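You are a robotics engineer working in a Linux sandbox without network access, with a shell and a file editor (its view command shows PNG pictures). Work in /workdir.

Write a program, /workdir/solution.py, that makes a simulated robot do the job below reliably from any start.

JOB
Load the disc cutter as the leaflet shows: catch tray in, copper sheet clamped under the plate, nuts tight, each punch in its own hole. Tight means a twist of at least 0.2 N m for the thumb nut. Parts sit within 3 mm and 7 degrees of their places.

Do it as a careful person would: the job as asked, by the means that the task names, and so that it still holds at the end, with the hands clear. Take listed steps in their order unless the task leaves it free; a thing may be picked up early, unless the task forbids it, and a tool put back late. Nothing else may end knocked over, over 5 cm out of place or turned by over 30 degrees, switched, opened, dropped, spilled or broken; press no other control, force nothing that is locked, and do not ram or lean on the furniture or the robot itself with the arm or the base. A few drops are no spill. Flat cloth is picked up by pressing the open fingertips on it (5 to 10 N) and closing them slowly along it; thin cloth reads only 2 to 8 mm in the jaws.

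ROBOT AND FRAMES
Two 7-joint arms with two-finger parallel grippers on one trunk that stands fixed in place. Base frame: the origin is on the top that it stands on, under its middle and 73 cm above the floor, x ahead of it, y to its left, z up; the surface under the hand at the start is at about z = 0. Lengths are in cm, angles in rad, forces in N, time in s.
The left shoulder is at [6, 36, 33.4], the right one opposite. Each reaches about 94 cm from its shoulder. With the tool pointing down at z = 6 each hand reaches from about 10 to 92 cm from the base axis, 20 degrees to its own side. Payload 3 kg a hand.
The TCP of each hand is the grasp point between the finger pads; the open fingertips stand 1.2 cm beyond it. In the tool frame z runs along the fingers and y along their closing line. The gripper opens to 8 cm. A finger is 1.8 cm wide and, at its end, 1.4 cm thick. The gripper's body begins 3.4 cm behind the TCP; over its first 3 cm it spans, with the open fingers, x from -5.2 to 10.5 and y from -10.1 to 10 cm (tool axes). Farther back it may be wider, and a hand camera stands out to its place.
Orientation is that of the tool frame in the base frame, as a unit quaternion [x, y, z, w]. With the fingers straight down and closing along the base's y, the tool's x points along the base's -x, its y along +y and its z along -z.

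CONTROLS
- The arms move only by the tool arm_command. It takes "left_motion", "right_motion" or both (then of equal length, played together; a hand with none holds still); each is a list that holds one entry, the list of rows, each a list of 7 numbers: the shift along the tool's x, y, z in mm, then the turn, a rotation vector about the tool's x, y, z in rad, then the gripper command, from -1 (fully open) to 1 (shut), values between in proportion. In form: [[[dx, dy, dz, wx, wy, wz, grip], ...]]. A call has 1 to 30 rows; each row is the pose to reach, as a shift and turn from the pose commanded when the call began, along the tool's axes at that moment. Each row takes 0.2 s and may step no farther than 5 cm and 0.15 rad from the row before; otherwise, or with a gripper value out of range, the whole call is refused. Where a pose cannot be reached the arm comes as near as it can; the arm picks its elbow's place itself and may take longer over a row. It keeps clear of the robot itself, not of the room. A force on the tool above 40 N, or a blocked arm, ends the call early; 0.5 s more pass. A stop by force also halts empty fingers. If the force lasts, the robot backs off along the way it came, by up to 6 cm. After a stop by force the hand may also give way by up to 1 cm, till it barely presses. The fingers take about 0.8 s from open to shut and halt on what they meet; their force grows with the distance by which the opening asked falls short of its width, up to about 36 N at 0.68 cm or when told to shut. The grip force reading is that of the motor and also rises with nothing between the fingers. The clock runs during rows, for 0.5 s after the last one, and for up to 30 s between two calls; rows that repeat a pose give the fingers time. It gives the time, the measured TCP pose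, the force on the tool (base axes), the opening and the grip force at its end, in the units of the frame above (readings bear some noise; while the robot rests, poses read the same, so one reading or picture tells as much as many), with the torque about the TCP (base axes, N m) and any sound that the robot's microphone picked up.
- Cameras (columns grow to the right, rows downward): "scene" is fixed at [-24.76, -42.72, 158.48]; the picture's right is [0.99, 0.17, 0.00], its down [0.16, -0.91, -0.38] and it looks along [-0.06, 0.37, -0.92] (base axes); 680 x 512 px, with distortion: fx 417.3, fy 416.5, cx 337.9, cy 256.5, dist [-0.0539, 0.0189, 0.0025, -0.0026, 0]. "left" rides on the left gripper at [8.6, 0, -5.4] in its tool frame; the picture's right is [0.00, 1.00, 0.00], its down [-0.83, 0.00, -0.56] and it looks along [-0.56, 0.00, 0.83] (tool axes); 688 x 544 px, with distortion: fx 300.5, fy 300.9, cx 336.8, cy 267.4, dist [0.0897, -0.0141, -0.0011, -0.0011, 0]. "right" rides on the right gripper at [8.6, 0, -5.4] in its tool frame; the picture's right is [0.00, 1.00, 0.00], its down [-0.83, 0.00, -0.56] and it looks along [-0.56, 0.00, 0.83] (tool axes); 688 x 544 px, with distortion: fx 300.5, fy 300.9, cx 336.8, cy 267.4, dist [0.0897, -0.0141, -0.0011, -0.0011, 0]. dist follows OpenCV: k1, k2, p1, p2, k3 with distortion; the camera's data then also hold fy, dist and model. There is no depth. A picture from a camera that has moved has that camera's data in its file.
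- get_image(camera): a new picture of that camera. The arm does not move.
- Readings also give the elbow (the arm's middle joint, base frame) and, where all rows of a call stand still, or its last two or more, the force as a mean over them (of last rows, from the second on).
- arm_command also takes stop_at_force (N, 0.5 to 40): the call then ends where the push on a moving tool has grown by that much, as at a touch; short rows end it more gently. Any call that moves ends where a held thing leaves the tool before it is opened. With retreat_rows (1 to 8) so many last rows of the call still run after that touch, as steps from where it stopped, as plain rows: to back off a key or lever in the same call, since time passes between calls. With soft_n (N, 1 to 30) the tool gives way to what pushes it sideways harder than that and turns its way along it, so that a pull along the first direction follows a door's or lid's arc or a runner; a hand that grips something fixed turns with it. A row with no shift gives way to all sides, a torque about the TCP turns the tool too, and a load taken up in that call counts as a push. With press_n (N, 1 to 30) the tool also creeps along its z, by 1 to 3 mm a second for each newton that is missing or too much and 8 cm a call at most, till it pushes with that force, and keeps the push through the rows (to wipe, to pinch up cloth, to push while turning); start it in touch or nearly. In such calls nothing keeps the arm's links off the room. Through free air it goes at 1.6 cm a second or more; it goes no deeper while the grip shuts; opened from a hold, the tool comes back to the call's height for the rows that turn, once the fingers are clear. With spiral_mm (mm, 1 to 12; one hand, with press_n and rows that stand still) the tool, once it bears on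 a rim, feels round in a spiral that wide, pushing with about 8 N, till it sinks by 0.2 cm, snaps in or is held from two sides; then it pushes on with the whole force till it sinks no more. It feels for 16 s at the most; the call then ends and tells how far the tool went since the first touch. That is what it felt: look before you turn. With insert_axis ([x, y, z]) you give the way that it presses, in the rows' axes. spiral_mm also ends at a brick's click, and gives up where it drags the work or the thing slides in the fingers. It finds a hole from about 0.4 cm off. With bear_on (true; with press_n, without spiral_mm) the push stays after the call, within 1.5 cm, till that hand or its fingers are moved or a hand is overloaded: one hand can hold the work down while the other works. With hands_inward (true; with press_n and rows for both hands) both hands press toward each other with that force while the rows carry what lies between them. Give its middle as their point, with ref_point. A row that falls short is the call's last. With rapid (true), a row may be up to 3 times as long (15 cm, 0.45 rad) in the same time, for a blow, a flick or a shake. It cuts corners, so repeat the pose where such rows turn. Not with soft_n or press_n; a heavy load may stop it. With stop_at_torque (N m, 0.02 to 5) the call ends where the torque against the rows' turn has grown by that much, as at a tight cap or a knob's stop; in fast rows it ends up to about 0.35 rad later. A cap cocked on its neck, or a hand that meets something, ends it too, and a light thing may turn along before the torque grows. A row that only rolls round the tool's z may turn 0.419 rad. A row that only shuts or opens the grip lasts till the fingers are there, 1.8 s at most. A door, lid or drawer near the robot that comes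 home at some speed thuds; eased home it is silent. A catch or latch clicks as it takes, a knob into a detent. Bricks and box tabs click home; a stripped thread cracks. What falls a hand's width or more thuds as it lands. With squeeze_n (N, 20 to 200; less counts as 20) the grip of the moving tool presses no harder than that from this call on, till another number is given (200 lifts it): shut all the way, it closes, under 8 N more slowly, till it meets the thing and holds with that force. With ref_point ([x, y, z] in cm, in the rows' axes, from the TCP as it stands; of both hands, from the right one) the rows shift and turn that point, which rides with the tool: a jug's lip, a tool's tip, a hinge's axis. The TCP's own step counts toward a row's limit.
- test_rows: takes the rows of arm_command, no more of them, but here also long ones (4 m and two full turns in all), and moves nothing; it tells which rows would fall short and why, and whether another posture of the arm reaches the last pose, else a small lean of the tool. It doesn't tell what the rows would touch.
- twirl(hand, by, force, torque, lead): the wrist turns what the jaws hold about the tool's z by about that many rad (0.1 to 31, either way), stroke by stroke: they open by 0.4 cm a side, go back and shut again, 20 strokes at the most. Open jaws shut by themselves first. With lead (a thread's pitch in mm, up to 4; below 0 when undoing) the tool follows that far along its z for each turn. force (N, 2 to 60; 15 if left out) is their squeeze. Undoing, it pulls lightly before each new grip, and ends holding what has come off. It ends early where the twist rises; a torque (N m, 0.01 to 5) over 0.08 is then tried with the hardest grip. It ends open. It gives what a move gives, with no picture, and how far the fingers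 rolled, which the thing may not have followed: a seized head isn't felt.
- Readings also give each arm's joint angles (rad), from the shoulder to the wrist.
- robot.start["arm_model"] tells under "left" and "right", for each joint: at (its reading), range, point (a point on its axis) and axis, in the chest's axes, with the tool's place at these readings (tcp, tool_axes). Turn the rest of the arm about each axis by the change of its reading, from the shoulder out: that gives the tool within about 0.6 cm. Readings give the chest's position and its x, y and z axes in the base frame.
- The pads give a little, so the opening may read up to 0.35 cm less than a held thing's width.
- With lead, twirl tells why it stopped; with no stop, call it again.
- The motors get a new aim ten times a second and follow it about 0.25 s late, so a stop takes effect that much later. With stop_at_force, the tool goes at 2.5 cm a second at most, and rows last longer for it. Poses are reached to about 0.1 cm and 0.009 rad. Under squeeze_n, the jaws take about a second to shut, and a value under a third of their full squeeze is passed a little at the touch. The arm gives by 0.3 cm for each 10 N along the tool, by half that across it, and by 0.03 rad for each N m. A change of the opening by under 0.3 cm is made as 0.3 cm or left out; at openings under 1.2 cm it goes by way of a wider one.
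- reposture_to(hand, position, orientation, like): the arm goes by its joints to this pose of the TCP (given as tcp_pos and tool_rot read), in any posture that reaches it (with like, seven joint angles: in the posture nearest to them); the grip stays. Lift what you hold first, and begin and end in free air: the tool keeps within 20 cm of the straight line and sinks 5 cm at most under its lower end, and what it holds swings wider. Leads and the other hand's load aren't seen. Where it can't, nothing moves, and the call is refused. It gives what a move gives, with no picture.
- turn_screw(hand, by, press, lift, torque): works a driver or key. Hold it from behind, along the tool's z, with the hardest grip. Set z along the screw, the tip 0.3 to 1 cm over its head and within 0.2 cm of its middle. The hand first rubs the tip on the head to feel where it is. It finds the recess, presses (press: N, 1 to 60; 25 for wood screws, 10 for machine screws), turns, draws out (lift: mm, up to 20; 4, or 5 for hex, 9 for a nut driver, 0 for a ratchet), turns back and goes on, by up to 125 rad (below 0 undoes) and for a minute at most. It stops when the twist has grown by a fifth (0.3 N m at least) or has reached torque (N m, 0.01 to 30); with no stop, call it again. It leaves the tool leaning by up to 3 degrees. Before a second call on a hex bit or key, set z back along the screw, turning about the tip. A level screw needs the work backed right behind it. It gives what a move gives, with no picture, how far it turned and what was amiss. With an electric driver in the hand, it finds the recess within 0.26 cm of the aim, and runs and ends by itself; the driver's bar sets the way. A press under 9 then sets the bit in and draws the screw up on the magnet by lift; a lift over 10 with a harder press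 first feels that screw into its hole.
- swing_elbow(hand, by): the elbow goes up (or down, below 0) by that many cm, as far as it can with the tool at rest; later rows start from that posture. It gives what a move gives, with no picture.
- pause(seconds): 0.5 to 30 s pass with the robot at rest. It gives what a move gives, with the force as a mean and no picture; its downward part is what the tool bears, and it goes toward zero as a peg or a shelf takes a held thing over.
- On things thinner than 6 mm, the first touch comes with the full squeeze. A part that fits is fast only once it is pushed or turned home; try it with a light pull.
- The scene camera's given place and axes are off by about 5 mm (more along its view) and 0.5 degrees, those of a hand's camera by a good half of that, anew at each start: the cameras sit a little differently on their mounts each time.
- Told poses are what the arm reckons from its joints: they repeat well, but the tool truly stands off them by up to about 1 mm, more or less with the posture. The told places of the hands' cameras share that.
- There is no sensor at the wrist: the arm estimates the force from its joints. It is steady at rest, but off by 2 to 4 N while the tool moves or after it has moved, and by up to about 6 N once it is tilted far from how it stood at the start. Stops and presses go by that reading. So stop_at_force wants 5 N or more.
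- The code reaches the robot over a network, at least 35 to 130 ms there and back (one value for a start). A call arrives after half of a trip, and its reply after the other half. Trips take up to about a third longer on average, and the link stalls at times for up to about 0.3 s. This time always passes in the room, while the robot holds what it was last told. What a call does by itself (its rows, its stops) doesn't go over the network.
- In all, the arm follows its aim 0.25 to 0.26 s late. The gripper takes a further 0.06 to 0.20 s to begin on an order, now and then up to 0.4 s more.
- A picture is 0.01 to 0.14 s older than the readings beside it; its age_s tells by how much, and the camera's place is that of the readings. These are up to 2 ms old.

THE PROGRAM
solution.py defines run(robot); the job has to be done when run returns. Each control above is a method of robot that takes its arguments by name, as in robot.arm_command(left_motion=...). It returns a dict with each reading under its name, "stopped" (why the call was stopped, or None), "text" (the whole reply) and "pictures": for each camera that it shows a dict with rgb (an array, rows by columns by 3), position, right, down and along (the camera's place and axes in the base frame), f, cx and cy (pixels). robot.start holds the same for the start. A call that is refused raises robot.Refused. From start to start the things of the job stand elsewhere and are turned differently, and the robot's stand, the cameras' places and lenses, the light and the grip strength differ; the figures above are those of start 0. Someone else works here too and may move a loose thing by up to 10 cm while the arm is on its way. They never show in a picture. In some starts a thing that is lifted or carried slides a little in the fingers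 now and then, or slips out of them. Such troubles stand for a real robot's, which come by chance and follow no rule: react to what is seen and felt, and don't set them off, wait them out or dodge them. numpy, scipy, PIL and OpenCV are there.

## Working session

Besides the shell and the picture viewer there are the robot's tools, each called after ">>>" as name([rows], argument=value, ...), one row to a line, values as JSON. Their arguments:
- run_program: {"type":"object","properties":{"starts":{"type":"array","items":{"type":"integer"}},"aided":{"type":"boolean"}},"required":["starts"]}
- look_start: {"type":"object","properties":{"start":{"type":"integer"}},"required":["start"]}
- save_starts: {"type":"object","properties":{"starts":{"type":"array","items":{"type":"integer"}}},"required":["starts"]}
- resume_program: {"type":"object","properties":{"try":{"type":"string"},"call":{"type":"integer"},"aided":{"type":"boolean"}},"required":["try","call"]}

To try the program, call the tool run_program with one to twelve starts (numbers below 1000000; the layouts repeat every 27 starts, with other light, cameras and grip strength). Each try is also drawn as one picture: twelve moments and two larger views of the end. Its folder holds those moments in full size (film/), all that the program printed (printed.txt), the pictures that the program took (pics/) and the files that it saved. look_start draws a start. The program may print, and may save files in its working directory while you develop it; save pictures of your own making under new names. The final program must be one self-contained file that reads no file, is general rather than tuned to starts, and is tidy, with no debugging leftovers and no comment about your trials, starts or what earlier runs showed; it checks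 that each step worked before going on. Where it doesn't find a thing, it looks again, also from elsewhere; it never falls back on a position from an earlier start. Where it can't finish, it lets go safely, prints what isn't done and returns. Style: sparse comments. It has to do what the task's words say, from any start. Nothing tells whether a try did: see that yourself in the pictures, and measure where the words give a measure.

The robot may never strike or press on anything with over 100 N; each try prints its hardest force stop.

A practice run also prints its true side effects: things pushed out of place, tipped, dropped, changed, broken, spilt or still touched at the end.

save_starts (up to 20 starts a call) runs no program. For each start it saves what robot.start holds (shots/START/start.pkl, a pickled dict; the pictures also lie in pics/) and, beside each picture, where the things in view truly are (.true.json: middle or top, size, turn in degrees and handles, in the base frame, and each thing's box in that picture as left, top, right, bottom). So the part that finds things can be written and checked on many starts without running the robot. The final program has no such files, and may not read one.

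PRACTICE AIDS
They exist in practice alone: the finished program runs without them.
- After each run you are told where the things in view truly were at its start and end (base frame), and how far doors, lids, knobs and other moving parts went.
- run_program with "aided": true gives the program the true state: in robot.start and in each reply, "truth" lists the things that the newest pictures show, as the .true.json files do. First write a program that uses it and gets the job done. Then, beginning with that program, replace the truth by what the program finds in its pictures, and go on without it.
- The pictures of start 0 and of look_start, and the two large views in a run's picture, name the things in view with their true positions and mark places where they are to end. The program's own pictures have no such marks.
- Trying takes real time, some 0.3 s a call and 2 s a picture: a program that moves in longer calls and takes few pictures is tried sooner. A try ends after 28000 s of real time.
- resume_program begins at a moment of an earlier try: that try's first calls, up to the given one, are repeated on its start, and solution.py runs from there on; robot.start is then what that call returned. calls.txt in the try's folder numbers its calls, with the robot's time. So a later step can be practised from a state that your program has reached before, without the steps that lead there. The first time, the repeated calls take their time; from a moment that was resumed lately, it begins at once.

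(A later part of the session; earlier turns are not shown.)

```bash
cd /workdir; cat src/h_moves.py
```

```text
# ---------------------------------------------------------------- choosing grips and moves

class Grip:
    """The tool's pose in a part's frame.

    The open jaws may come to another pose, the approach, and draw the part over as they shut. A grip that is
    askew serves only to set the part down again. With a relay, the other hand takes the part over by that grip.
    """

    def __init__(self, tool, width, cost=0.0, play=1.6, approach=None, squeeze=40, askew=False, relay=None):
        self.tool, self.width, self.cost, self.opening = tool, width, cost, min(width + play, 8)
        self.approach = tool if approach is None else approach
        self.squeeze, self.askew, self.relay = squeeze, askew, relay


def tool_at(point, yaw, lean, back=0.0, shift=0.0):
    return pose(point, tool_axes(yaw, lean)) @ pose((shift, 0, -back))


def lowest(lean):
    """The least height of the TCP over a surface."""
    return FINGERTIP * math.cos(math.radians(lean)) + 0.9 * abs(math.sin(math.radians(lean))) + 0.22


def tray_grips():
    grips = [Grip(tool_at((TAB_X, 0, lowest(lean) + rise), yaw, lean), 1.6, abs(lean) / 20 + 2 * rise + yaw / 600)
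             for yaw in (0, 180) for lean in (0, 15, -15, 30, -30) for rise in (0, 0.5)]
    grips += [Grip(tool_at((0, y, lowest(lean) + rise), yaw, lean), 6.6, 3 + abs(lean) / 20 + 2 * rise, 1.4, squeeze=20)
              for y in (2.5, -2.5) for yaw in (90, -90) for lean in (0, 20, -20) for rise in (0, 0.5)]
    walls = [(0, 6.45, 0), (0, -6.45, 0)] + [(x, y, 90) for x in (3.15, -3.15) for y in (3, -3)]
    return grips + [Grip(tool_at((x, y, lowest(lean) + 0.3), yaw + about, lean), WALL, 5 + abs(lean) / 20, squeeze=20, askew=True)
                    for x, y, yaw in walls for about in (0, 180) for lean in (0, 25, -25)]


def sheet_grips():
    return [Grip(tool_at((0, y, lowest(lean) - 1.1 + rise), yaw, lean), 5.4, abs(y) / 5 + abs(lean) / 15 + 3 * rise, squeeze=20)
            for y in (0, 2, -2, 4, -4, 6, -6) for yaw in (90, -90) for lean in (0, 15, -15) for rise in (0, 0.35, 0.6)]


def plate_grips():
    """The plate is heavy, and would swing down in a grip far from its middle."""
    holds = [(0, 0)] + [(side * y, -side * lean) for side in (1, -1) for y, lean in ((1.2, 0), (1.2, 20), (2.4, 20))]
    sideways = [(0, 1.4)] + [(side * aside, 0.6 + 2 * aside) for side in (1, -1) for aside in (0.2, 0.45, 0.8, 1.2)]
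    grips = []
    for (y, lean), yaw, rise, (aside, play), roll in itertools.product(holds, (90, -90), (0.03, 0.35), sideways, (0, 7, -7, 13, -13)):
        if not (roll and lean):
            tool = tool_at((0, y, lowest(lean) + rise - abs(roll) / 50), yaw, lean * yaw / 90)
            approach = pose(PLATE.middle, turn(Y, roll)) @ pose(aside * X - PLATE.middle) @ tool if aside or roll else None
            cost = abs(y) + abs(lean) / 12 + 2 * rise + 0.3 * (aside != 0) + abs(aside) + (roll != 0) + abs(roll) / 10
            grips.append(Grip(tool, 4.2, cost, play + abs(roll) / 80, approach, askew=roll != 0))
    return grips


def relay_for(part, held):
    """The grip by which the other hand can take over a part that is held so, or None."""
    yaw = math.degrees(math.atan2(-held.tool[0, 1], held.tool[1, 1]))
    if part.size:
        grips = top_grips(part.size, yaw) + top_grips(part.size, yaw + 180)
    elif part.shape is NUT:
        grips = [Grip(tool_at((0, 0, 1.5), yaw + 90, 0), 2 * NUT_RADIUS)]
    else:
        grips = [copy.copy(grip) for grip in plain_grips(part)
                 if not grip.askew and grip.approach is grip.tool and grip.tool[:3, 0] @ held.tool[:3, 0] > -0.3]
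    giver = [solid.placed(held.tool) for solid in BODY_BLOCKS]
    giver += finger_solids(held.tool, held.width) + finger_solids(held.tool, held.width + 1.4)
    for grip in sorted(grips, key=lambda grip: grip.cost):
        taker = apply(grip.tool, np.concatenate([hand_points(grip.opening), finger_points(grip.width)]))
        if gap(taker, giver) > (0.35 if part.shape is NUT else 0.55):
            return grip
    return None


def nut_grips():
    """A nut on its rim is let go half upright, and falls the rest of the way."""
    width, holds = 2 * NUT_RADIUS, ((0.42, 0, 1.6), (0.7, 0, 1.0), (0.6, 0.45, 1.0), (0.6, -0.45, 1.0), (1.2, 0, 1.0))
    grips = [Grip(tool_at((0, 0, 1.0), 0, lean, back, shift), width, abs(lean) / 20 + 3 * (back - 0.42) + 2 * abs(shift), play)
             for lean in (0, 15, -15, 30, -30, 45, -45, 60, 70) for back, shift, play in holds]
    for (lean, leaning), back in itertools.product(((90, 42), (70, 30), (-72, -22)), (0.5, 0.9)):
        grips.append(Grip(tool_at((0, 0, 1.0), 0, leaning, back + 0.4), width, 5 + back + (lean < 0), 1.2,
                          tool_at((0, 0, 1.0), 0, lean, back), askew=True))
    return grips


def top_grips(size, yaw=0):
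    return [Grip(tool_at((0, 0, z), yaw, lean), size, abs(lean) / 15 + 2 * (z - 4.3), play)
            for lean in (0, 15, -15, 30, -30) for z, play in ((4.3, 1.6), (4.8, 1.0))]


def rescue_grips(size):
    """A punch that lies in a tight spot can be taken by its ends or aslant, to be laid where there is more room."""
    ground = inverse(pose((0, -PUNCH_LENGTH / 2, size / 2), np.array([Z, X, Y]).T))
    grips = []
    for yaw, lean, rise in itertools.product((0, 180), (0, 20, -20), (0, size / 4)):
        cost, height = 6 + abs(lean) / 20 + 2 * rise, lowest(lean) + rise
        for shift in (0, 0.6, -0.6):
            grips.append(Grip(ground @ tool_at((shift, 0, height), yaw, lean), PUNCH_LENGTH, cost + abs(shift), 1.0, askew=True))
        for slant in (20, -20, 40, -40, 60, -60) * (lean == 0):
            play = (size + 2 * math.sin(math.radians(abs(slant)))) / math.cos(math.radians(slant)) - size + 0.7
            tool, approach = (ground @ tool_at((0, 0, height), yaw + 90 + angle, 0) for angle in (0, slant))
            grips.append(Grip(tool, size, cost + 1 + abs(slant) / 30, play, approach, askew=True))
    return grips


def lying_grips(size):
    return [Grip(tool_at((0, 0, z), 0, lean, max(0.1, lowest(90 - abs(lean)) - size / 2)), size,
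                 3 + abs(abs(lean) - 90) / 30 + abs(z - 1.8) / 2, 1.2)
            for lean in (-90, 90, -75, 75, -105, 105, -120) for z in (1.45, 2.0, 1.0, 2.8, 3.7)]


def underside_grips(part):
    """Grips for a part that lies upside down."""
    flip = overturned(part.shape, pose())
    if part.shape is NUT:
        return [Grip(flip @ tool_at((0, 0, 0.55), 0, lean, back), 2 * NUT_RADIUS, 4 + abs(lean) / 20 + 2 * back, 1.2)
                for lean in (0, 15, -15, 30) for back in (0.9, 1.15, 1.6)]
    return [Grip(flip @ grip.tool, grip.width, grip.cost + 4, grip.opening - grip.width, flip @ grip.approach, grip.squeeze, True)
            for grip in plain_grips(part) if part.shape in TOPS and grip.width > WALL]


@functools.cache
def plain_grips(part):
    if part.size:
        return top_grips(part.size) + lying_grips(part.size) + rescue_grips(part.size)
    return {TRAY: tray_grips, SHEET: sheet_grips, PLATE: plate_grips, NUT: nut_grips}[part.shape]()


@functools.cache
def grips_for(part):
    """The ways to hold a part, the safest first."""
    passed = lying_grips(part.size) if part.size else underside_grips(part)
    for grip in passed:
        grip.relay = relay_for(part, grip)
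        grip.cost += grip.relay.cost if grip.relay else 0
    grips = [grip for grip in plain_grips(part) + [grip for grip in passed if grip.relay]
             if grip.width == WALL or gap(apply(grip.approach, hand_points(grip.opening)), part.shape.blocks) > 0.1]
    return sorted(grips, key=lambda grip: grip.cost)


def likenesses(part, T, step=15):
    """The poses in which the part would lie just as it does at T."""
    if not (part.shape is NUT or part.size):
        return [T]
    if tilt_of(T) > 2:
        T = T @ pose(axes=turn(Z, math.degrees(math.atan2(T[2, 1], T[2, 0]))))
    turns = np.arange(0, 360, step) if abs(T[2, 2]) > 0.9 else (0, 180, 15, -15, 165, 195)
    return [T @ pose(axes=turn(Z, angle)) for angle in turns]


def run_in(part, goal, final):
    """The part's poses on its way from above down to the goal."""
    if final and part.shape is TRAY:
        return [goal @ pose((x, 0, z)) for x, z in [(-TRAY_RUN, z) for z in (HOVER, 4, 2, 0.1)] + [(-3, 0.1), (0, 0.1)]]
    return [moved(goal, z * Z) for z in (HOVER, 4, 2, 0)]


class End:
    """One end of a move: the part's pose there, the posture above it, and the parts that are in the way."""

    def __init__(self, T, posture, cost, blockers, swept):
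        self.T, self.posture, self.cost, self.blockers, self.swept = T, posture, cost, blockers, swept


class Move:
    def __init__(self, part, arm, grip, pick, place, goals, final):
        self.part, self.arm, self.grip, self.pick, self.place, self.goals, self.final = part, arm, grip, pick, place, goals, final
        self.cost = grip.cost + pick.cost + place.cost
        self.blockers = place.blockers + pick.blockers


class Chooser:
    """Decides which hand takes which part where, and by which grip."""

    def __init__(self, bench, arms):
        self.bench, self.arms, self.barred = bench, arms, []

    def loose(self, part):
        return [other for other in self.bench.parts if other is not part and other.T is not None and not other.done]

    def planner(self, arm, part):
        """One that knows only what can't be moved out of the way."""
        return Planner(arm, arm.other, REST, self.bench, [part] + self.loose(part))

    def way_out(self, part, T):
        """The part's poses as it is taken from its place."""
        inside = inverse(self.bench.cutter.T) @ T
        if part.shape is TRAY and -TRAY_RUN < inside[0, 3] < 1 and abs(inside[1, 3]) < 1 and inside[2, 3] < 2:
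            T = moved(T, -(TRAY_RUN + inside[0, 3]) * self.bench.cutter.T[:3, 0])
            return [moved(T, z * Z) for z in (0.05, 2, 4, HOVER)]
        return [moved(T, z * Z) for z in (0.8, 2, 4, HOVER)]

    def best_end(self, arm, part, grip, poses, paths, widths, margin, costs, fixed):
        """The cheapest of the tool's paths, one for each pose; it carries the part where the width is None."""
        loose, planner = self.loose(part), self.planner(arm, part)
        widths, carries = [grip.width if w is None else w for w in widths], [w is None for w in widths]
        paths, deepest = np.array(paths), len(widths) // 2
        alive = np.flatnonzero(paths[:, deepest, 2, 2] < -0.15)
        costs = costs + 3 * ramp(np.linalg.norm(paths[:, deepest, :2, 3] - arm.chain.shoulder[:2], axis=1), 60, 85)
        for tool in (tool for hand, tool in self.barred if hand is arm):
            alive = [i for i in alive if not all(np.less(apart(paths[i, 0], tool), (2, 12)))]
            costs += 1.5 * (np.linalg.norm(paths[:, 0, :3, 3] - tool[:3, 3], axis=1) < 6)
        alive, room = np.array(alive, int), np.full(len(paths), 7.0)
        for k in sorted(range(len(widths)), key=lambda k: abs(k - deepest)):
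            room[alive] = np.minimum(room[alive], planner.hand_room(paths[alive, k], widths[k]))
            alive = alive[room[alive] > 0]
            if not len(alive):
                return None
        paths, room = paths[alive], room[alive]
        load = carried(paths[:, carries] @ inverse(grip.tool), part.shape.points).reshape(len(paths), -1, 3)
        blocked = np.zeros((len(paths), len(loose)), bool)
        for i, other in enumerate(loose):
            if gap(paths[:, deepest, :3, 3], other.solids(), 12.0) < 2:
                beside = np.min([room_beside(paths[:, k], w, other.solids()) for k, w in enumerate(widths)], 0) - 0.1
                blocked[:, i] = (beside < 0) | (gap(load, other.solids()) < margin)
                room = np.where(blocked[:, i], room, np.minimum(room, beside))
        cost = 3 * ramp(room, 1.0, 0) ** 2 + 5 * blocked.sum(1) + costs[alive]
        usable = ~blocked[:, [other in fixed for other in loose]].any(1)
        order = [i for i in np.argsort(cost) if usable[i]]
        for batch in (order[:30], order[30:150]):
            if batch:
                postures, worth = planner.postures(paths[batch][:, sorted({0, deepest - 1, deepest, len(widths) - 1})])
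                total = np.where(worth > 0, cost[batch] + 1.5 * (1 - worth) + 0.1 * np.abs(postures[:, 6] - arm.chain.middle[6]), np.inf)
                if np.isfinite(total.min()):
                    i = batch[total.argmin()]
                    swept = np.concatenate([carried(paths[i], hand_points(grip.opening)[::3]).reshape(-1, 3), load[i]])
                    blockers = [other for other, hit in zip(loose, blocked[i]) if hit]
                    return End(poses[alive[i]], postures[total.argmin()], total.min(), blockers, swept)
        return None

    def pick_end(self, arm, part, grip, fixed):
        poses = likenesses(part, part.T)
        paths = [[T @ grip.approach @ pose(-back * Z) for back in (HOVER, 4.5, 3, 1.5, 0)]
                 + [lifted @ grip.approach for lifted in self.way_out(part, T)] for T in poses]
        return self.best_end(arm, part, grip, poses, paths, [grip.opening] * 5 + [None] * 4, -0.3, 0, fixed)

    def place_end(self, arm, part, grip, goals, final, fixed):
        rated = [(T, cost) for goal, cost in goals for T in likenesses(part, goal, 15 if final else 30)]
        if not rated:
            return None
        if not (final or part.size or part.shape is SHEET):
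            drop = np.clip(0.2 - apply(grip.tool, finger_points(grip.width))[:, 2].min(), 0, 0.8)
            rated = [(moved(T, drop * Z), cost) for T, cost in rated]
        paths = [[step @ grip.tool for step in run_in(part, T, final)] for T, _ in rated]
        paths = [path + [path[-1] @ pose(-back * Z) for back in (0, 2.5, HOVER)] for path in paths]
        widths = [None] * (len(paths[0]) - 3) + [min(grip.width + 1.0, 8)] * 3
        poses, costs = map(np.array, zip(*rated))
        if final and part.size:
            seated = [solid for other in self.bench.punches if other.done for solid in other.solids()]
            costs = costs + [2 * hidden(T[None, :3, 3] + 2 * Z, apply(T @ grip.tool, CAMERA) + 2 * Z, seated)[0] for T in poses]
        return self.best_end(arm, part, grip, poses, paths, widths, 0.6, costs, fixed)

    def fitting(self, part, grips):
        """Those of the grips for which a hand has room where the part lies."""
        poses, planner = np.array(likenesses(part, part.T)), self.planner(self.arms[0], part)
        size = max(1, 60 // len(poses))
        for batch in (grips[i:i + size] for i in range(0, len(grips), size)):
            tools = np.concatenate([poses @ grip.approach for grip in batch])
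            room = planner.hand_room(tools, np.repeat([grip.opening for grip in batch], len(poses)))
            yield from itertools.compress(batch, ((room > 0) & (tools[:, 2, 2] < -0.15)).reshape(len(batch), -1).any(1))

    def best_move(self, part, goals, final, fixed):
        @functools.cache
        def place_end(arm, grip):
            return self.place_end(arm, part, grip, goals, final, fixed if final else self.bench.parts)

        if not goals or final and part.shape is PLATE and tilt_of(part.T) > 3:
            return None
        best = None
        for grip in self.fitting(part, [grip for grip in grips_for(part) if not (final and grip.askew)]):
            if best and best.cost < grip.cost + 1.0 + 0.6 * (best.cost - best.grip.cost):
                break
            for arm in self.arms:
                pick = self.pick_end(arm, part, grip, fixed)
                if pick and (best is None or grip.cost + pick.cost < best.cost - 0.2):
                    place = place_end(arm.other, grip.relay) if grip.relay else place_end(arm, grip)
                    move = place and Move(part, arm, grip, pick, place, goals, final)
                    if move and (best is None or move.cost < best.cost):
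                        best = move if not grip.relay or self.meeting(arm, part, grip, grip.relay) else best
        return best

    def meeting(self, giver, part, grip, relay):
        """Postures of both arms for passing a part in the air, or None."""
        across = unit(grip.tool[:3, 2] - relay.tool[:3, 2]) * -giver.side
        up = (grip.tool + relay.tool)[:3, :3] @ [0.2, 0, -1]
        ahead = unit(np.cross(across, up))
        level = np.array([ahead, across, np.cross(ahead, across)])
        poses = np.array([pose((x, 0, 27), turn(Z, yaw) @ turn(X, tilt) @ level) for yaw in (0, 25, -25, 50, -50, 75, -75)
                          for tilt in (0, 20, -20) for x in (36, 30)])
        giving = np.stack([poses @ grip.tool, poses @ grip.tool @ pose(-HOVER * Z)], 1)
        taking = np.stack([poses @ relay.tool @ pose(-HOVER * Z), poses @ relay.tool], 1)
        first_, worth = self.planner(giver, part).postures(giving)
        worth = np.minimum(worth, self.planner(giver.other, part).postures(taking)[1])
        for i in np.argsort(-worth.round(1), kind='stable')[:(worth > 0).sum()]:
            second, free = Planner(giver.other, giver, first_[i], self.bench, [part]).postures(taking[i:i + 1])
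            if free[0] > 0:
                return first_[i], second[0]
        return None

    def flat_places(self, part, attitudes):
        """Free places on the board and the bench top, each as its cost and the part's pose."""
        bench = self.bench
        taken = bench.things(part) + bench.room() + bench.trunk + bench.supports()[2:]
        if not bench.tray.done and part is not bench.tray:
            taken.append(Solid(bench.cutter.T, (-13, -7, 0), (0, 7, 9)))
        grid = np.stack(np.meshgrid(np.arange(-23, 30, 1.5), np.arange(-36, 41, 1.5), 0), -1).reshape(-1, 3)
        grid = apply(bench.board, grid) * [1, 1, 0]
        reach = np.linalg.norm(grid[:, None] - [arm.chain.shoulder * [1, 1, 0] for arm in self.arms], axis=2)
        awkward = np.maximum(np.abs(reach - 48) - 12, 0).min(1) / 4 + np.linalg.norm(grid - bench.cutter.T[:3, 3], axis=1) / 40
        for axes in attitudes:
            T = pose(axes=bench.board[:3, :3] @ axes) @ pose(-part.shape.middle)
            T = moved(T, -apply(T, part.shape.points)[:, 2].min() * Z)
            points = apply(T, part.shape.points)
            points = points[::max(1, len(points) // 50)]
            wider = (points + 0.9 * unit(points * [1, 1, 0])) * [1, 1, 0]
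            board = BOARD.solids(bench.board)[0].distance(grid[:, None] + wider + 0.4 * Z)
            ground = np.where(board.max(1) < 0, BOARD_TOP, np.where(board.min(1) > 0, 0, np.nan))
            flat = np.flatnonzero(np.isfinite(ground))
            places = grid[flat] + ground[flat, None] * Z
            room = gap(places[:, None] + points, taken)
            for i in np.flatnonzero(room > 1.5):
                yield awkward[flat[i]] + 3 * ramp(room[i], 7, 1.5), moved(T, places[i])

    def spots(self, part, lying=False, needed=NOTHING, count=12):
        """Places to set the part down, clear of the needed room, with their costs."""
        if part.shape is SHEET:
            return [] if part.home is None else [(part.home, 0)]
        attitudes = headings(90, axes=turn(Y, 90)) if lying else [np.eye(3)] if part.size or part.shape is NUT else headings(90)
        found = list(self.flat_places(part, attitudes))
        if part.shape is PLATE:
            found += [(0, self.bench.board @ pose(BATTEN_TOP, axes)) for axes in headings(180)]
        kept = []
        for cost, T in sorted(found, key=first):
            fresh = all(apart(T, other)[0] > 4 or apart(T, other)[1] > 20 for other, _ in kept)
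            if fresh and np.linalg.norm(T[:2, 3] - part.T[:2, 3]) + apart(T, part.T)[1] / 10 > 2 and gap(needed, part.shape.solids(T)) > 1.5:
                kept.append((T, cost))
                if len(kept) == count:
                    break
        return kept

    def springboards(self, part, spots, fixed):
        """The first few spots from which the part can go to its seat, with the cost of that added."""
        origin, good = part.T, []
        for T, cost in spots:
            part.T = T
            move = self.best_move(part, self.seats(part), True, fixed)
            good += [(T, cost + move.cost)] if move else []
            if len(good) == 5:
                break
        part.T = origin
        return good

    def aside(self, part, final, fixed, needed):
        """A move that sets the part down elsewhere: upright, or a punch lying where it is easier to take."""
        for lying in (False, True)[:1 + bool(part.size and tilt_of(part.T) > 45)]:
            spots = self.spots(part, lying, needed, 24 if lying else 12)
            move = self.best_move(part, spots, False, fixed)
            if move and (final or lying):
                move = self.best_move(part, self.springboards(part, spots, fixed), False, fixed)
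            if move:
                return move
        return None

    def seats(self, part):
        rise = (STUD_TOP - NUT_DROP - PLATE_TOP) * (part.shape is NUT)
        return [(T @ pose(rise * Z, turn(Z, angle)), angle / 60)
                for T in self.bench.seats(part) for angle in ((0, 180) if part.shape is SHEET else (0,))]

    def next_move(self, part, final=True, fixed=(), needed=NOTHING):
        """What to do now to get the part to its seat, or out of the way; None if nothing helps."""
        fixed = list(fixed)
        while True:
            move = final and self.best_move(part, self.seats(part), True, fixed) or self.aside(part, final, fixed, needed)
            if not move or not move.blockers:
                return move
            swept = np.concatenate([needed, move.pick.swept, move.place.swept])
            clearing = self.next_move(move.blockers[0], False, fixed + [part], swept)
            if clearing:
                return clearing
            fixed.append(move.blockers[0])

    def drags(self, part):
        """The shifts by which a part can be drawn aside, each with its cost: least where it can then be taken, or falls flat."""
        bench, origin, rated = self.bench, part.T, []
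        around = bench.things(part) + bench.room() + bench.trunk + bench.supports()[2:4]
        points = apply(origin, part.shape.points)
        for axes, way in itertools.product(headings(30), (2, 4)):
            shift = way * axes[:, 0]
            room = gap(points + np.linspace(0, 1, 5)[:, None, None] * shift, around + bench.supports()[1:2])
            if room.min() > max(min(room[0], 0.3) - 0.15, -0.5):
                part.T = bench.levelled(part, moved(origin, shift))
                grip = next(self.fitting(part, grips_for(part)), Grip(pose(), 0, 15))
                topples = 4 * (not part.size and abs(origin[2, 2]) < 0.5) * axes[:, 0] @ origin[:3, 2]
                rated.append((shift, grip.cost + topples + way / 4 - gap(points[:, None] + shift, around, most=4).mean()))
        part.T = origin
        return rated

    def drag_ends(self, part):
        """For each arm that can draw the part aside under its shut fingertips: an end that holds the tool's path."""
        column = part.middle + np.outer(np.arange(8, -1, -0.1), Z)
        top = column[np.argmax(gap(column[:, None], part.solids()) < 0.05)]
        tools = [(tool_at(top + 0.4 * Z, yaw, lean, FINGERTIP), abs(lean) / 15) for yaw in range(0, 360, 30) for lean in (0, 20, -20, 35)]
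        rated = [([moved(tool, step) for step in (HOVER * Z, 2 * Z, 0, shift / 2, shift, shift + 3 * Z)], cost + leaning)
                 for shift, cost in self.drags(part) for tool, leaning in tools]
        for arm in self.arms if rated else ():
            paths, costs = map(np.array, zip(*rated))
            end = self.best_end(arm, part, Grip(pose(), 0), paths, paths, [0] * 5 + [None], -9, costs, self.bench.parts)
            if end:
                yield end, arm
```

```bash
cd /workdir; cat src/e_find.py
```

```text
# ---------------------------------------------------------------- finding things

CORE = np.outer(np.linspace(0.6, 4.4, 8), Z)


class Chart:
    """A grid over the bench on which several views are laid over each other."""

    CELL = 0.25

    def __init__(self, frame, views, screens=()):
        grid = np.meshgrid(np.arange(-34, 40, self.CELL), np.arange(-56, 52, self.CELL), 0, indexing='ij')
        self.frame, self.views, self.weights = frame, views, []
        self.points = apply(frame, np.stack(grid, -1)[:, :, 0]).astype(np.float32)
        coarse = self.points[2::4, 2::4] + 2 * Z
        for view in views:
            weight = ramp(np.linalg.norm(coarse - view.eye, axis=2), 75, 25)
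            weight *= ~hidden(coarse.reshape(-1, 3), view.eye, screens).reshape(weight.shape)
            self.weights.append(np.kron(weight, np.ones((4, 4))).astype(np.float32))

    def blend(self, read, z):
        """The mean of what read(view, pixels) gives at a height, over the views that show each cell."""
        total, count = 0, 0.05
        for view, weight in zip(self.views, self.weights):
            pixels = view.project(self.points + np.multiply.outer(z, Z))
            weight = weight * cv2.erode(view.shows(pixels).astype(np.uint8), None)
            total, count = total + read(view, pixels) * weight, count + weight
        return np.array(total / count, np.float32, ndmin=3)

    def tinted(self, tint, z):
        return self.blend(lambda view, pixels: sample(view.tint(tint), pixels), z)

    def lines(self, z):
        """The direction of edges, as the cosine and sine of twice the angle."""
        def read(view, pixels):
            dx, dy = np.gradient(np.log(sample(view.balanced, pixels) + 0.05), axis=(0, 1))
            power = (dx * dx + dy * dy).sum(2) + 1e-6
            return np.array([(dx * dx - dy * dy).sum(2), 2 * (dx * dy).sum(2)]) / power * ramp(power ** 0.5, 0.02, 0.14)

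        return ndimage.gaussian_filter(self.blend(read, z), (0, 0.8, 0.8))

    def stamp(self, shape, T):
        """How the shape shows on the chart when its middle is over the centre cell."""
        half = math.ceil((np.linalg.norm(shape.points - shape.middle, axis=1).max() + 1.3) / self.CELL)
        if shape.tint:
            ticks = np.arange(-half, half + 1) * self.CELL
            cells = np.stack(np.meshgrid(ticks, ticks, 0, indexing='ij'), -1)[:, :, 0]
            distance = np.min([solid.distance(cells) for solid in shape.solids(T)], 0)
            inside, around = distance < 0, (distance > 0.5) & (distance < 1.2)
            return [inside / inside.sum() - 0.6 * around / around.sum()]
        marks = apply(T, shape.marks)[..., :2]
        marks = marks[np.abs(marks[:, 0]).max(1) < half * self.CELL]
        along = unit(marks[:, 1] - marks[:, 0])
        cells = tuple((marks[:, 0] / self.CELL + half).round().astype(int).T)
        stamps = np.zeros((2, 2 * half + 1, 2 * half + 1))
        np.add.at(stamps[0], cells, (along[:, 1] ** 2 - along[:, 0] ** 2) / len(marks))
        np.add.at(stamps[1], cells, -2 * along[:, 0] * along[:, 1] / len(marks))
        return stamps

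    def search(self, shape, evidence, attitudes, z, count, least=0.0):
        """Likely poses of the shape with its middle at height z, the best first."""
        poses = [pose(axes=axes) @ pose(-shape.middle) for axes in attitudes]
        best, which = np.full(self.points.shape[:2], -1.0), np.zeros(self.points.shape[:2], int)
        for i, T in enumerate(poses):
            score = sum(cv2.filter2D(layer, -1, stamp, borderType=cv2.BORDER_CONSTANT)
                        for layer, stamp in zip(evidence, self.stamp(shape, T)))
            which[score > best] = i
            best = np.maximum(best, score)
        cells = np.argwhere((best == ndimage.maximum_filter(best, 9)) & (best > least))
        cells = sorted(map(tuple, cells), key=lambda cell: -best[cell])[:count]
        z = np.broadcast_to(z, best.shape)
        return [pose(self.points[cell] + z[cell] * Z, self.frame[:3, :3]) @ poses[which[cell]] for cell in cells]


def first(items):
    return items[0]


def headings(step, low=0, high=360, axes=np.eye(3)):
    return [turn(Z, angle) @ axes for angle in np.arange(low, high, step)]


def spun(shape, T, axes):
    """The pose with the shape turned about its middle, in its own axes."""
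    return T @ pose(shape.middle, axes) @ pose(-shape.middle)


def overturned(shape, T):
    return spun(shape, T, turn(Y if shape is PLATE else X, 180))


def best_fit(shape, poses, views, spread=LOOSE, others=(), reaches=HOMING):
    """The agreement and pose of the best of the fits that begin at these poses."""
    fits = [fit(shape, T, views, spread, reaches, others) for T in poses]
    return max(((agreement(shape, T, views, others)[0], T) for T in fits), key=first, default=(0, None))


def nearest_views(views, point, count=6):
    seeing = [view for view in views if view.shows(view.project(point[None]))[0]]
    return sorted(seeing, key=lambda view: np.linalg.norm(view.eye - point))[:count]


def filling(T, views, others):
    """How black the pictures are along a punch's axis; few views count for less."""
    points, total, count = apply(T, CORE), 0.0, 0.7
    for view in views:
        pixels = view.project(points)
        side_on = np.linalg.norm(np.cross(unit(view.eye - points[4]), T[:3, 2]))
        seen = (view.shows(pixels) & ~hidden(points, view.eye, others)) * ramp(side_on, 0.25, 0.6)
        dark = np.max([sample(view.tint('black'), pixels + shift) for shift in ((3, 0), (-3, 0), (0, 3), (0, -3))], 0)
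        total, count = total + (dark * seen).mean(), count + seen.mean()
    return total / count


def number_seen(size, T, views, others=()):
    """Evidence that a punch's white number is at its top (above 0) or at its other end (below 0)."""
    ticks = np.linspace(-0.7, 0.7, 35) * size
    face = np.stack(np.meshgrid(ticks, ticks, 0), -1)[:, :, 0]
    inner = np.linalg.norm(face, axis=2) < 0.3 * size
    evidence, weight = 0.0, 0.5
    for view in views:
        for sign, z in ((1, PUNCH_LENGTH), (-1, 0)):
            points = apply(T, face + z * Z)
            sight = view.eye - apply(T, z * Z)
            height = sign * T[:3, 2] @ sight / (sight @ sight) * size * view.focal[0]
            pixels = view.project(points)
            if height > 6 and view.shows(pixels[inner]).all():
                seen = ~hidden(points[inner], view.eye, others)
                bright = np.log(sample(view.balanced, pixels).mean(2) + 0.08)
                strokes_ = cv2.morphologyEx(bright, cv2.MORPH_TOPHAT, np.ones((9, 9), np.uint8))[inner]
                share = ramp(height, 6, 16) * ramp(seen.mean(), 0.3, 0.8)
                evidence += sign * share * (2 * ramp(np.percentile(strokes_, 90), 0.08, 0.3) - 1)
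                weight += share
    return evidence / weight


class Part:
    def __init__(self, name, shape, size=None):
        self.name, self.shape, self.size = name, shape, size
        self.T, self.home, self.score, self.twist, self.failures = None, None, 0.0, 0.0, 0
        self.tried = self.done = self.felt = False

    @property
    def middle(self):
        return apply(self.T, self.shape.middle)

    def solids(self):
        return [] if self.T is None else self.shape.solids(self.T)


class Bench:
    """Where everything is."""

    def __init__(self, trunk):
        self.trunk, self.board, self.leaflet, self.cloth = trunk, None, None, []
        self.cutter, self.tray = Part('cutter base', CUTTER), Part('catch tray', TRAY)
        self.sheet, self.plate = Part('copper sheet', SHEET), Part('guide plate', PLATE)
        self.nuts = [Part('thumb nut', NUT), Part('thumb nut', NUT)]
        self.punches = [Part(f'{size * 10:.0f} mm punch', shape, size) for size, shape in PUNCHES.items()]
        self.parts = [self.tray, self.sheet, self.plate, *self.nuts, *self.punches]

    def room(self):
        if self.board is None:
            return [block(-90, 120, 56, 90, 0, 150), block(44, 120, -90, 90, 0, 27), block(0, 44, -90, 90, 0, 11)]
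        leaflet = self.board @ pose((15, 0, 0)) if self.leaflet is None else self.leaflet
        walls = [block(-90, 90, 52.3, 90, 0, 150), block(40.5, 90, -90, 90, 0, 150)]
        return [wall.placed(self.board) for wall in walls] + LEAFLET.solids(leaflet) + self.cloth

    def supports(self):
        fixed = [] if self.board is None else [solid.placed(self.board) for solid in BOARD.blocks + RACKS + BATTENS]
        return [block(-20, 120, -90, 90, -10, 0)] + fixed

    def things(self, *without):
        return [solid for part in [self.cutter] + self.parts if part not in without for solid in part.solids()]

    def screens(self, *without):
        return self.things(*without) + self.supports()[1:] + self.room()[2:3]

    def ground(self, points, *without):
        """The height of what a thing would rest on at these places."""
        height = np.zeros(points.shape[:-1])
        for solid in self.supports()[1:] + self.things(self.tray, *self.nuts, *self.punches, *without):
            if not solid.round:
                level = np.concatenate([points[..., :2], np.full_like(points[..., :1], solid.T[2, 3])], -1)
                height = np.where(solid.distance(level) < 0, np.maximum(height, solid.T[2, 3] + solid.half[2]), height)
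        return height

    def levelled(self, part, T):
        """The nearest pose in which the part lies or stands flat on what is under it."""
        shape, quarter = part.shape, round(tilt_of(T) / 90)
        flat = T[:3, 2] * [1, 1, 0] if quarter == 1 else (1 - quarter) * Z
        level = pose(apply(T, shape.middle), swing_onto(T[:3, 2], flat) @ T[:3, :3]) @ pose(-shape.middle)
        rest = self.ground(apply(level, shape.points), part).max()
        if part.size and quarter != 1:
            rest = SHEET_TOP if rest > DIE_TOP else min(self.ground(level[None, :3, 3], part)[0], BOARD_TOP)
        return moved(level, (rest - apply(level, np.concatenate(shape.bodies))[:, 2].min()) * Z)

    def settled(self, part, T, views):
        """The pose made exactly level, unless the views show that the part leans."""
        shape, others = part.shape, self.screens(part)
        level = fit(shape, self.levelled(part, T), views, LEVEL, (4, 3, 2), others)
        even = np.ptp(self.ground(apply(level, 1.3 * (shape.points - shape.middle) + shape.middle), part)) < 0.05
        allowance = 0.25 if even or part.size and abs(T[2, 2]) > 0.7 else 0.04
        return level if agreement(shape, level, views, others)[0] > agreement(shape, T, views, others)[0] - allowance else T

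    def find_board(self, views):
        chart = Chart(pose((30, 6, 0)), views)
        poses = chart.search(BOARD, chart.tinted('green', BOARD_TOP), headings(4, -24, 25), BOARD.middle[2], 2, 0.2)
        score, T = best_fit(BOARD, poses, views, LEVEL, reaches=(14, 9, 5, 3))
        self.board = T if score > 0.2 else None
        return score > 0.2

    def seats(self, part):
        """Where the part belongs."""
        if part.shape is NUT:
            studs = [self.cutter.T @ pose((0, y, PLATE_TOP)) for y in (STUD_Y, -STUD_Y)]
            others = [nut for nut in self.nuts if nut.done and nut is not part]
            return [T for T in studs if all(apart(T, nut.T)[0] > 3 for nut in others)]
        height = {TRAY: SLOT_FLOOR, SHEET: DIE_TOP}.get(part.shape, SHEET_TOP)
        return [self.cutter.T @ pose((0, HOLE_Y.get(part.size, 0), height))]

    def move_cutter(self, T):
        for part in self.parts:
            if part.done:
                part.T = T @ inverse(self.cutter.T) @ part.T
        self.cutter.T = T

    def face(self):
        """What shows best where the cutter is, and its pose in the cutter's frame."""
        return (self.plate, pose(SHEET_TOP * Z)) if self.plate.done else (self.cutter, pose())

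    def track_cutter(self, views, spread=(0.5, 0.5, 0.12, 0.1, 0.1, 2)):
        """Correct the cutter's pose; False if the views show that it isn't there."""
        face, offset = self.face()
        others, known = self.screens(face), self.cutter.T @ offset
        T = fit(face.shape, known, views, np.minimum(spread, (0.12, 0.12, 0.08, 1, 1, 0.4)), (4, 3, 2), others)
        score, count = agreement(face.shape, T, views, others)
        far_score, far = best_fit(face.shape, [known], views, spread, others)
        if far_score > score + 0.05:
            score, T = far_score, far
        if count > 50 and score > 0.4:
            self.move_cutter(T @ inverse(offset))
        return count < 110 or score > 0.4

    def find_cutter(self, views):
        if self.cutter.T is not None and self.track_cutter(views, LEVEL):
            return True
        (face, offset), chart = self.face(), Chart(self.board, views, self.trunk)
        top = PLATE_TOP if self.plate.done else DIE_TOP
        poses = chart.search(face.shape, chart.lines(top), headings(3, -45, 46), apply(offset, face.shape.middle)[2], 3)
        score, T = best_fit(face.shape, poses, views, LEVEL)
        if score > 0.3:
            self.move_cutter(T @ inverse(offset))
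        return score > 0.3

    def find_surroundings(self, views):
        chart = Chart(self.board, views, self.trunk)
        lower_edge = Shape([block(-0.1, 0.1, -21, 21, 0, 0.1)], marks=[rectangle(0, 0.01, -21, 21, 0)])
        lines = chart.lines(0.5) * (apply(inverse(self.board), chart.points)[..., 0] > 14.6)
        poses = chart.search(lower_edge, lines, headings(1.5, -15, 16), 0.05, 3)
        poses = [T @ pose((x, y, 0)) for T in poses for x in (-0.7, 0) for y in (-1.5, 0, 1.5)]
        score, T = best_fit(LEAFLET, poses, views[:8], LEVEL, self.trunk, (6, 4, 2))
        self.leaflet = T if score > 0.3 else None
        blue = cv2.morphologyEx(np.uint8(chart.tinted('blue', 1.0)[0] > 0.5), cv2.MORPH_OPEN, np.ones((7, 7)))
        blue = chart.points[(blue > 0) & (chart.points @ self.board[:3, 1] - self.board[:3, 3] @ self.board[:3, 1] < -26)]
        heaps = (((0, 0, 0), 2.5), ((2.5, 2.5, 0), 4.5)) if len(blue) > 1500 else ()
        self.cloth = [Solid(pose(), blue.min(0) + inset, blue.max(0) - inset + top * Z) for inset, top in heaps]

    def find_large(self, chart, part, heights, fallen):
        """Find the tray, sheet or plate. One that may have fallen can lean on anything, with either side up."""
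        shape, others, poses = part.shape, self.screens(part), []
        for z in heights + [3.6, 5.6] * fallen:
            evidence = chart.tinted(shape.tint, z) if shape.tint else chart.lines(z)
            middle = z - (shape.middle[2] if shape is PLATE else 0)
            poses += chart.search(shape, evidence, headings(5, 0, 180 if shape is SHEET else 360), middle, 2, 0.08)
        if shape is PLATE or shape is TRAY and fallen:
            poses += [spun(shape, T, turn(Z, 180)) for T in poses]
        poses = [T for T in poses if gap(apply(T, shape.middle[None]), self.things(part)) > -0.2]
        score, T = best_fit(shape, poses, chart.views, others=others, reaches=(9, 5, 3))
        if fallen:
            tilts = [turn(X, angle) for angle in (0, 20, -20)] + [turn(Y, angle) for angle in (25, -25, 70, -70)]
            fits = [fit(shape, spun(shape, start, tilt), nearest_views(chart.views, apply(start, shape.middle)),
                        FALLEN, (24, 16, 9, 5, 3), others) for start in poses for tilt in tilts]
            score, T = max([(score, T), best_fit(shape, fits, chart.views, others=others, reaches=())], key=first)
        if score > 0.35:
            views = nearest_views(chart.views, apply(T, shape.middle))
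            T = self.right_way_up(part, T, views) if fallen or shape is SHEET else T
            part.T, part.score = self.settled(part, fit(shape, T, views, LOOSE, others=others), views), score

    def right_way_up(self, part, T, views):
        """Of the poses with the same outline, the one that is borne out; for the sheet the one most like its seat."""
        def evidence(T):
            share, count = agreement(TOPS[part.shape], T, views, self.screens(part))
            return (share - 0.25) * count

        sides = [T, overturned(part.shape, T)]
        if part.shape is SHEET:
            return min(sides + [spun(SHEET, T, turn(Z, 180)) for T in sides], key=lambda T: apart(T, self.cutter.T)[1])
        return max(sides, key=evidence)

    def is_free(self, point):
        local = apply(inverse(self.board), point)
        return abs(local[1]) < 50 and local[0] < 38 and gap(point[None], self.things(self.tray) + self.trunk + self.room()[:3]) > 0.2

    def could_rest(self, part, T):
        points = apply(T, part.shape.points)
        clear = gap(points, self.things(self.tray, part) + self.room()[:3] + self.trunk) > -0.35
        return clear and (points[:, 2] - self.ground(points, part)).min() < 0.8

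    def find_nuts(self, chart):
        z = self.ground(chart.points) + 0.9
        brass = chart.tinted('brass', z) * (np.abs(z - 3.2) > 0.01)
        found = []
        for T in chart.search(NUT, brass, [np.eye(3)], z, 6, 0.25):
            middle = apply(T, NUT.middle)
            views = nearest_views(chart.views, middle, 4)
            if self.is_free(middle):
                tilts = [np.eye(3), turn(X, 180)] + headings(90, axes=turn(Y, 45)) + headings(45, axes=turn(Y, 90))
                poses = [spun(NUT, T, axes) for axes in tilts]
                _, T = best_fit(NUT, poses, views, (1, 1, 0.5, 20, 20, 20), self.screens(), (5, 3, 2))
                flipped = T @ pose(1.94 * Z, turn(X, 180))
                found.append((*best_fit(NUT, [T, flipped], views, LOOSE, self.screens(), (4, 3, 2)), views))
        found.sort(key=first, reverse=True)
        for part in (nut for nut in self.nuts if nut.T is None):
            found = [nut for nut in found if nut[0] > 0.4 and self.is_free(apply(nut[1], NUT.middle))]
            if found:
                part.T, part.score = self.settled(part, *found[0][1:]), found[0][0]

    def find_punches(self, chart):
        usual, others = PUNCHES[1.4], self.screens()
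        ground = self.ground(chart.points)
        standing = np.min([chart.tinted('black', z) for z in (2.6, 3.5, 4.4)], 0)
        poses = chart.search(PUNCHES[1.0], standing, [np.eye(3)], np.minimum(ground, BOARD_TOP) + 2.6, 12, 0.12)
        lying = chart.tinted('black', ground + 0.8)
        poses += chart.search(usual, lying, headings(15, 0, 180, turn(Y, 90)), ground + 0.8, 10, 0.25)
        missing = [part for part in self.punches if part.T is None]
        found = []
        for T in poses:
            views = nearest_views(chart.views, apply(T, usual.middle), 5)
            spread = (1, 1, 0.2, 1, 1, 1) if tilt_of(T) < 45 else (1, 1, 0.4, 8, 8, 10)
            if self.is_free(apply(T, usual.middle)):
                _, better = max((best_fit(PUNCHES[size], [T], views, spread, others, (7, 5)) for size in (1.2, 1.9)), key=first)
                if filling(better, chart.views, others) > 0.3:
                    fits = [best_fit(part.shape, [T, better], views, spread, others, (5, 4, 3)) for part in missing]
                    fits = [(score * self.could_rest(part, T), T) for (score, T), part in zip(fits, missing)]
                    score, T = max(fits, key=first)
                    found.append((score * filling(T, chart.views, others), T, fits, views))
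        kept = []
        for punch in sorted(found, key=first, reverse=True):
            taken = [solid for other in kept for solid in usual.solids(other[1])]
            if punch[0] > 0.25 and len(kept) < len(missing) and gap(apply(punch[1], CORE), taken) > 0.2:
                kept.append(punch)
        scores = np.array([[score for score, _ in punch[2]] for punch in kept]).reshape(len(kept), len(missing))
        for i, k in zip(*linear_sum_assignment(-scores)):
            part, T, views = missing[k], kept[i][2][k][1], kept[i][3]
            outward = (apply(T, usual.middle) - self.board[:3, 3]) @ T[:3, 2]
            if tilt_of(T) > 45 and number_seen(part.size, T, chart.views, others) + 0.15 * np.sign(outward) < 0:
                T = spun(part.shape, T, turn(X, 180))
            part.T, part.score = self.settled(part, T, views), kept[i][0]

    def find_parts(self, views):
        """Look for every part whose place is not known."""
        chart = Chart(self.board, views, self.trunk + self.room()[2:3])
        for part, heights in ((self.tray, [1.7]), (self.sheet, [0.5, 2.2, SHEET_TOP]), (self.plate, [1.4, 2.1, 2.9, PLATE_TOP])):
            for fallen in (False, True)[part.failures > 0:]:
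                if part.T is None:
                    self.find_large(chart, part, heights, fallen)
        if any(part.T is None for part in self.nuts):
            self.find_nuts(chart)
        if any(part.T is None for part in self.punches):
            self.find_punches(chart)

    def track(self, part, views):
        """Correct the pose of a part that lies about; False if the views don't show it there."""
        level = min(tilt_of(part.T), abs(tilt_of(part.T) - 90)) < 0.8
        spread = (0.6, 0.6, 0.1, 0.3, 0.3, 4) if level else (0.5, 0.5, 0.2, 4, 4, 5)
        others = self.screens(part)
        part.T = fit(part.shape, part.T, views, spread, HOMING[2 * (len(views) > 1):], others)
        part.score = agreement(part.shape, part.T, views[-1:], others)[0]
        return part.score > ((0.3, 0.1) if part.size else (0.4, 0.2))[len(views) - 1]

    def check_seat(self, part, views):
        """Whether the views show the part in its seat. A nut may stand anywhere on its stud."""
        seat = min(self.seats(part), key=lambda T: apart(T, part.T)[0])
        others, round_ = self.screens(part), part.shape not in (TRAY, SHEET, PLATE)
        spread = (0.05, 0.05, 0.7, 2, 2, 1) if round_ else (0.4, 0.4, 0.05 + 0.5 * (part is self.plate), 0.5, 0.5, 3)
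        poses = [part.T] + [moved(seat, z * Z) for z in ((0, 0.6, 1.2) if round_ else ())]
        part.score, part.T = best_fit(part.shape, poses, views, spread, others, (6, 4, 3, 2))
        if part.size:
            # Black punches show poorly against each other, so the seat has the benefit of the doubt.
            score, T = best_fit(part.shape, [seat], views, (0.05, 0.05, 0.08, 1, 1, 1), others, (3, 2))
            if score > part.score - 0.12:
                part.score, part.T = score, T
        x, y, z = (inverse(seat) @ part.T)[:3, 3]
        turned = 0 if round_ else abs((heading(part.T) - heading(seat) + 90) % 180 - 90)
        allowed = 0.6 if part is self.plate else 0.19 if part is self.sheet and not part.done else 0.25
        return (part.score > (0.3 if part.size else 0.35 if round_ else 0.48) and max(turned, tilt_of(part.T)) < 4 and math.hypot(x, y) < allowed
                and -0.35 < z < (1.25 if part.shape is NUT else 0.28))

    def take_as_seated(self, part, views):
        """Count the part as done if it is in its seat. The plate can lie so low only with the studs in its holes."""
        seated = self.check_seat(part, views)
        if seated and part is self.plate:
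            self.move_cutter(upright(part.T) @ pose((self.cutter.T[2, 3] - part.T[2, 3]) * Z))
        part.done = seated
        return seated
```

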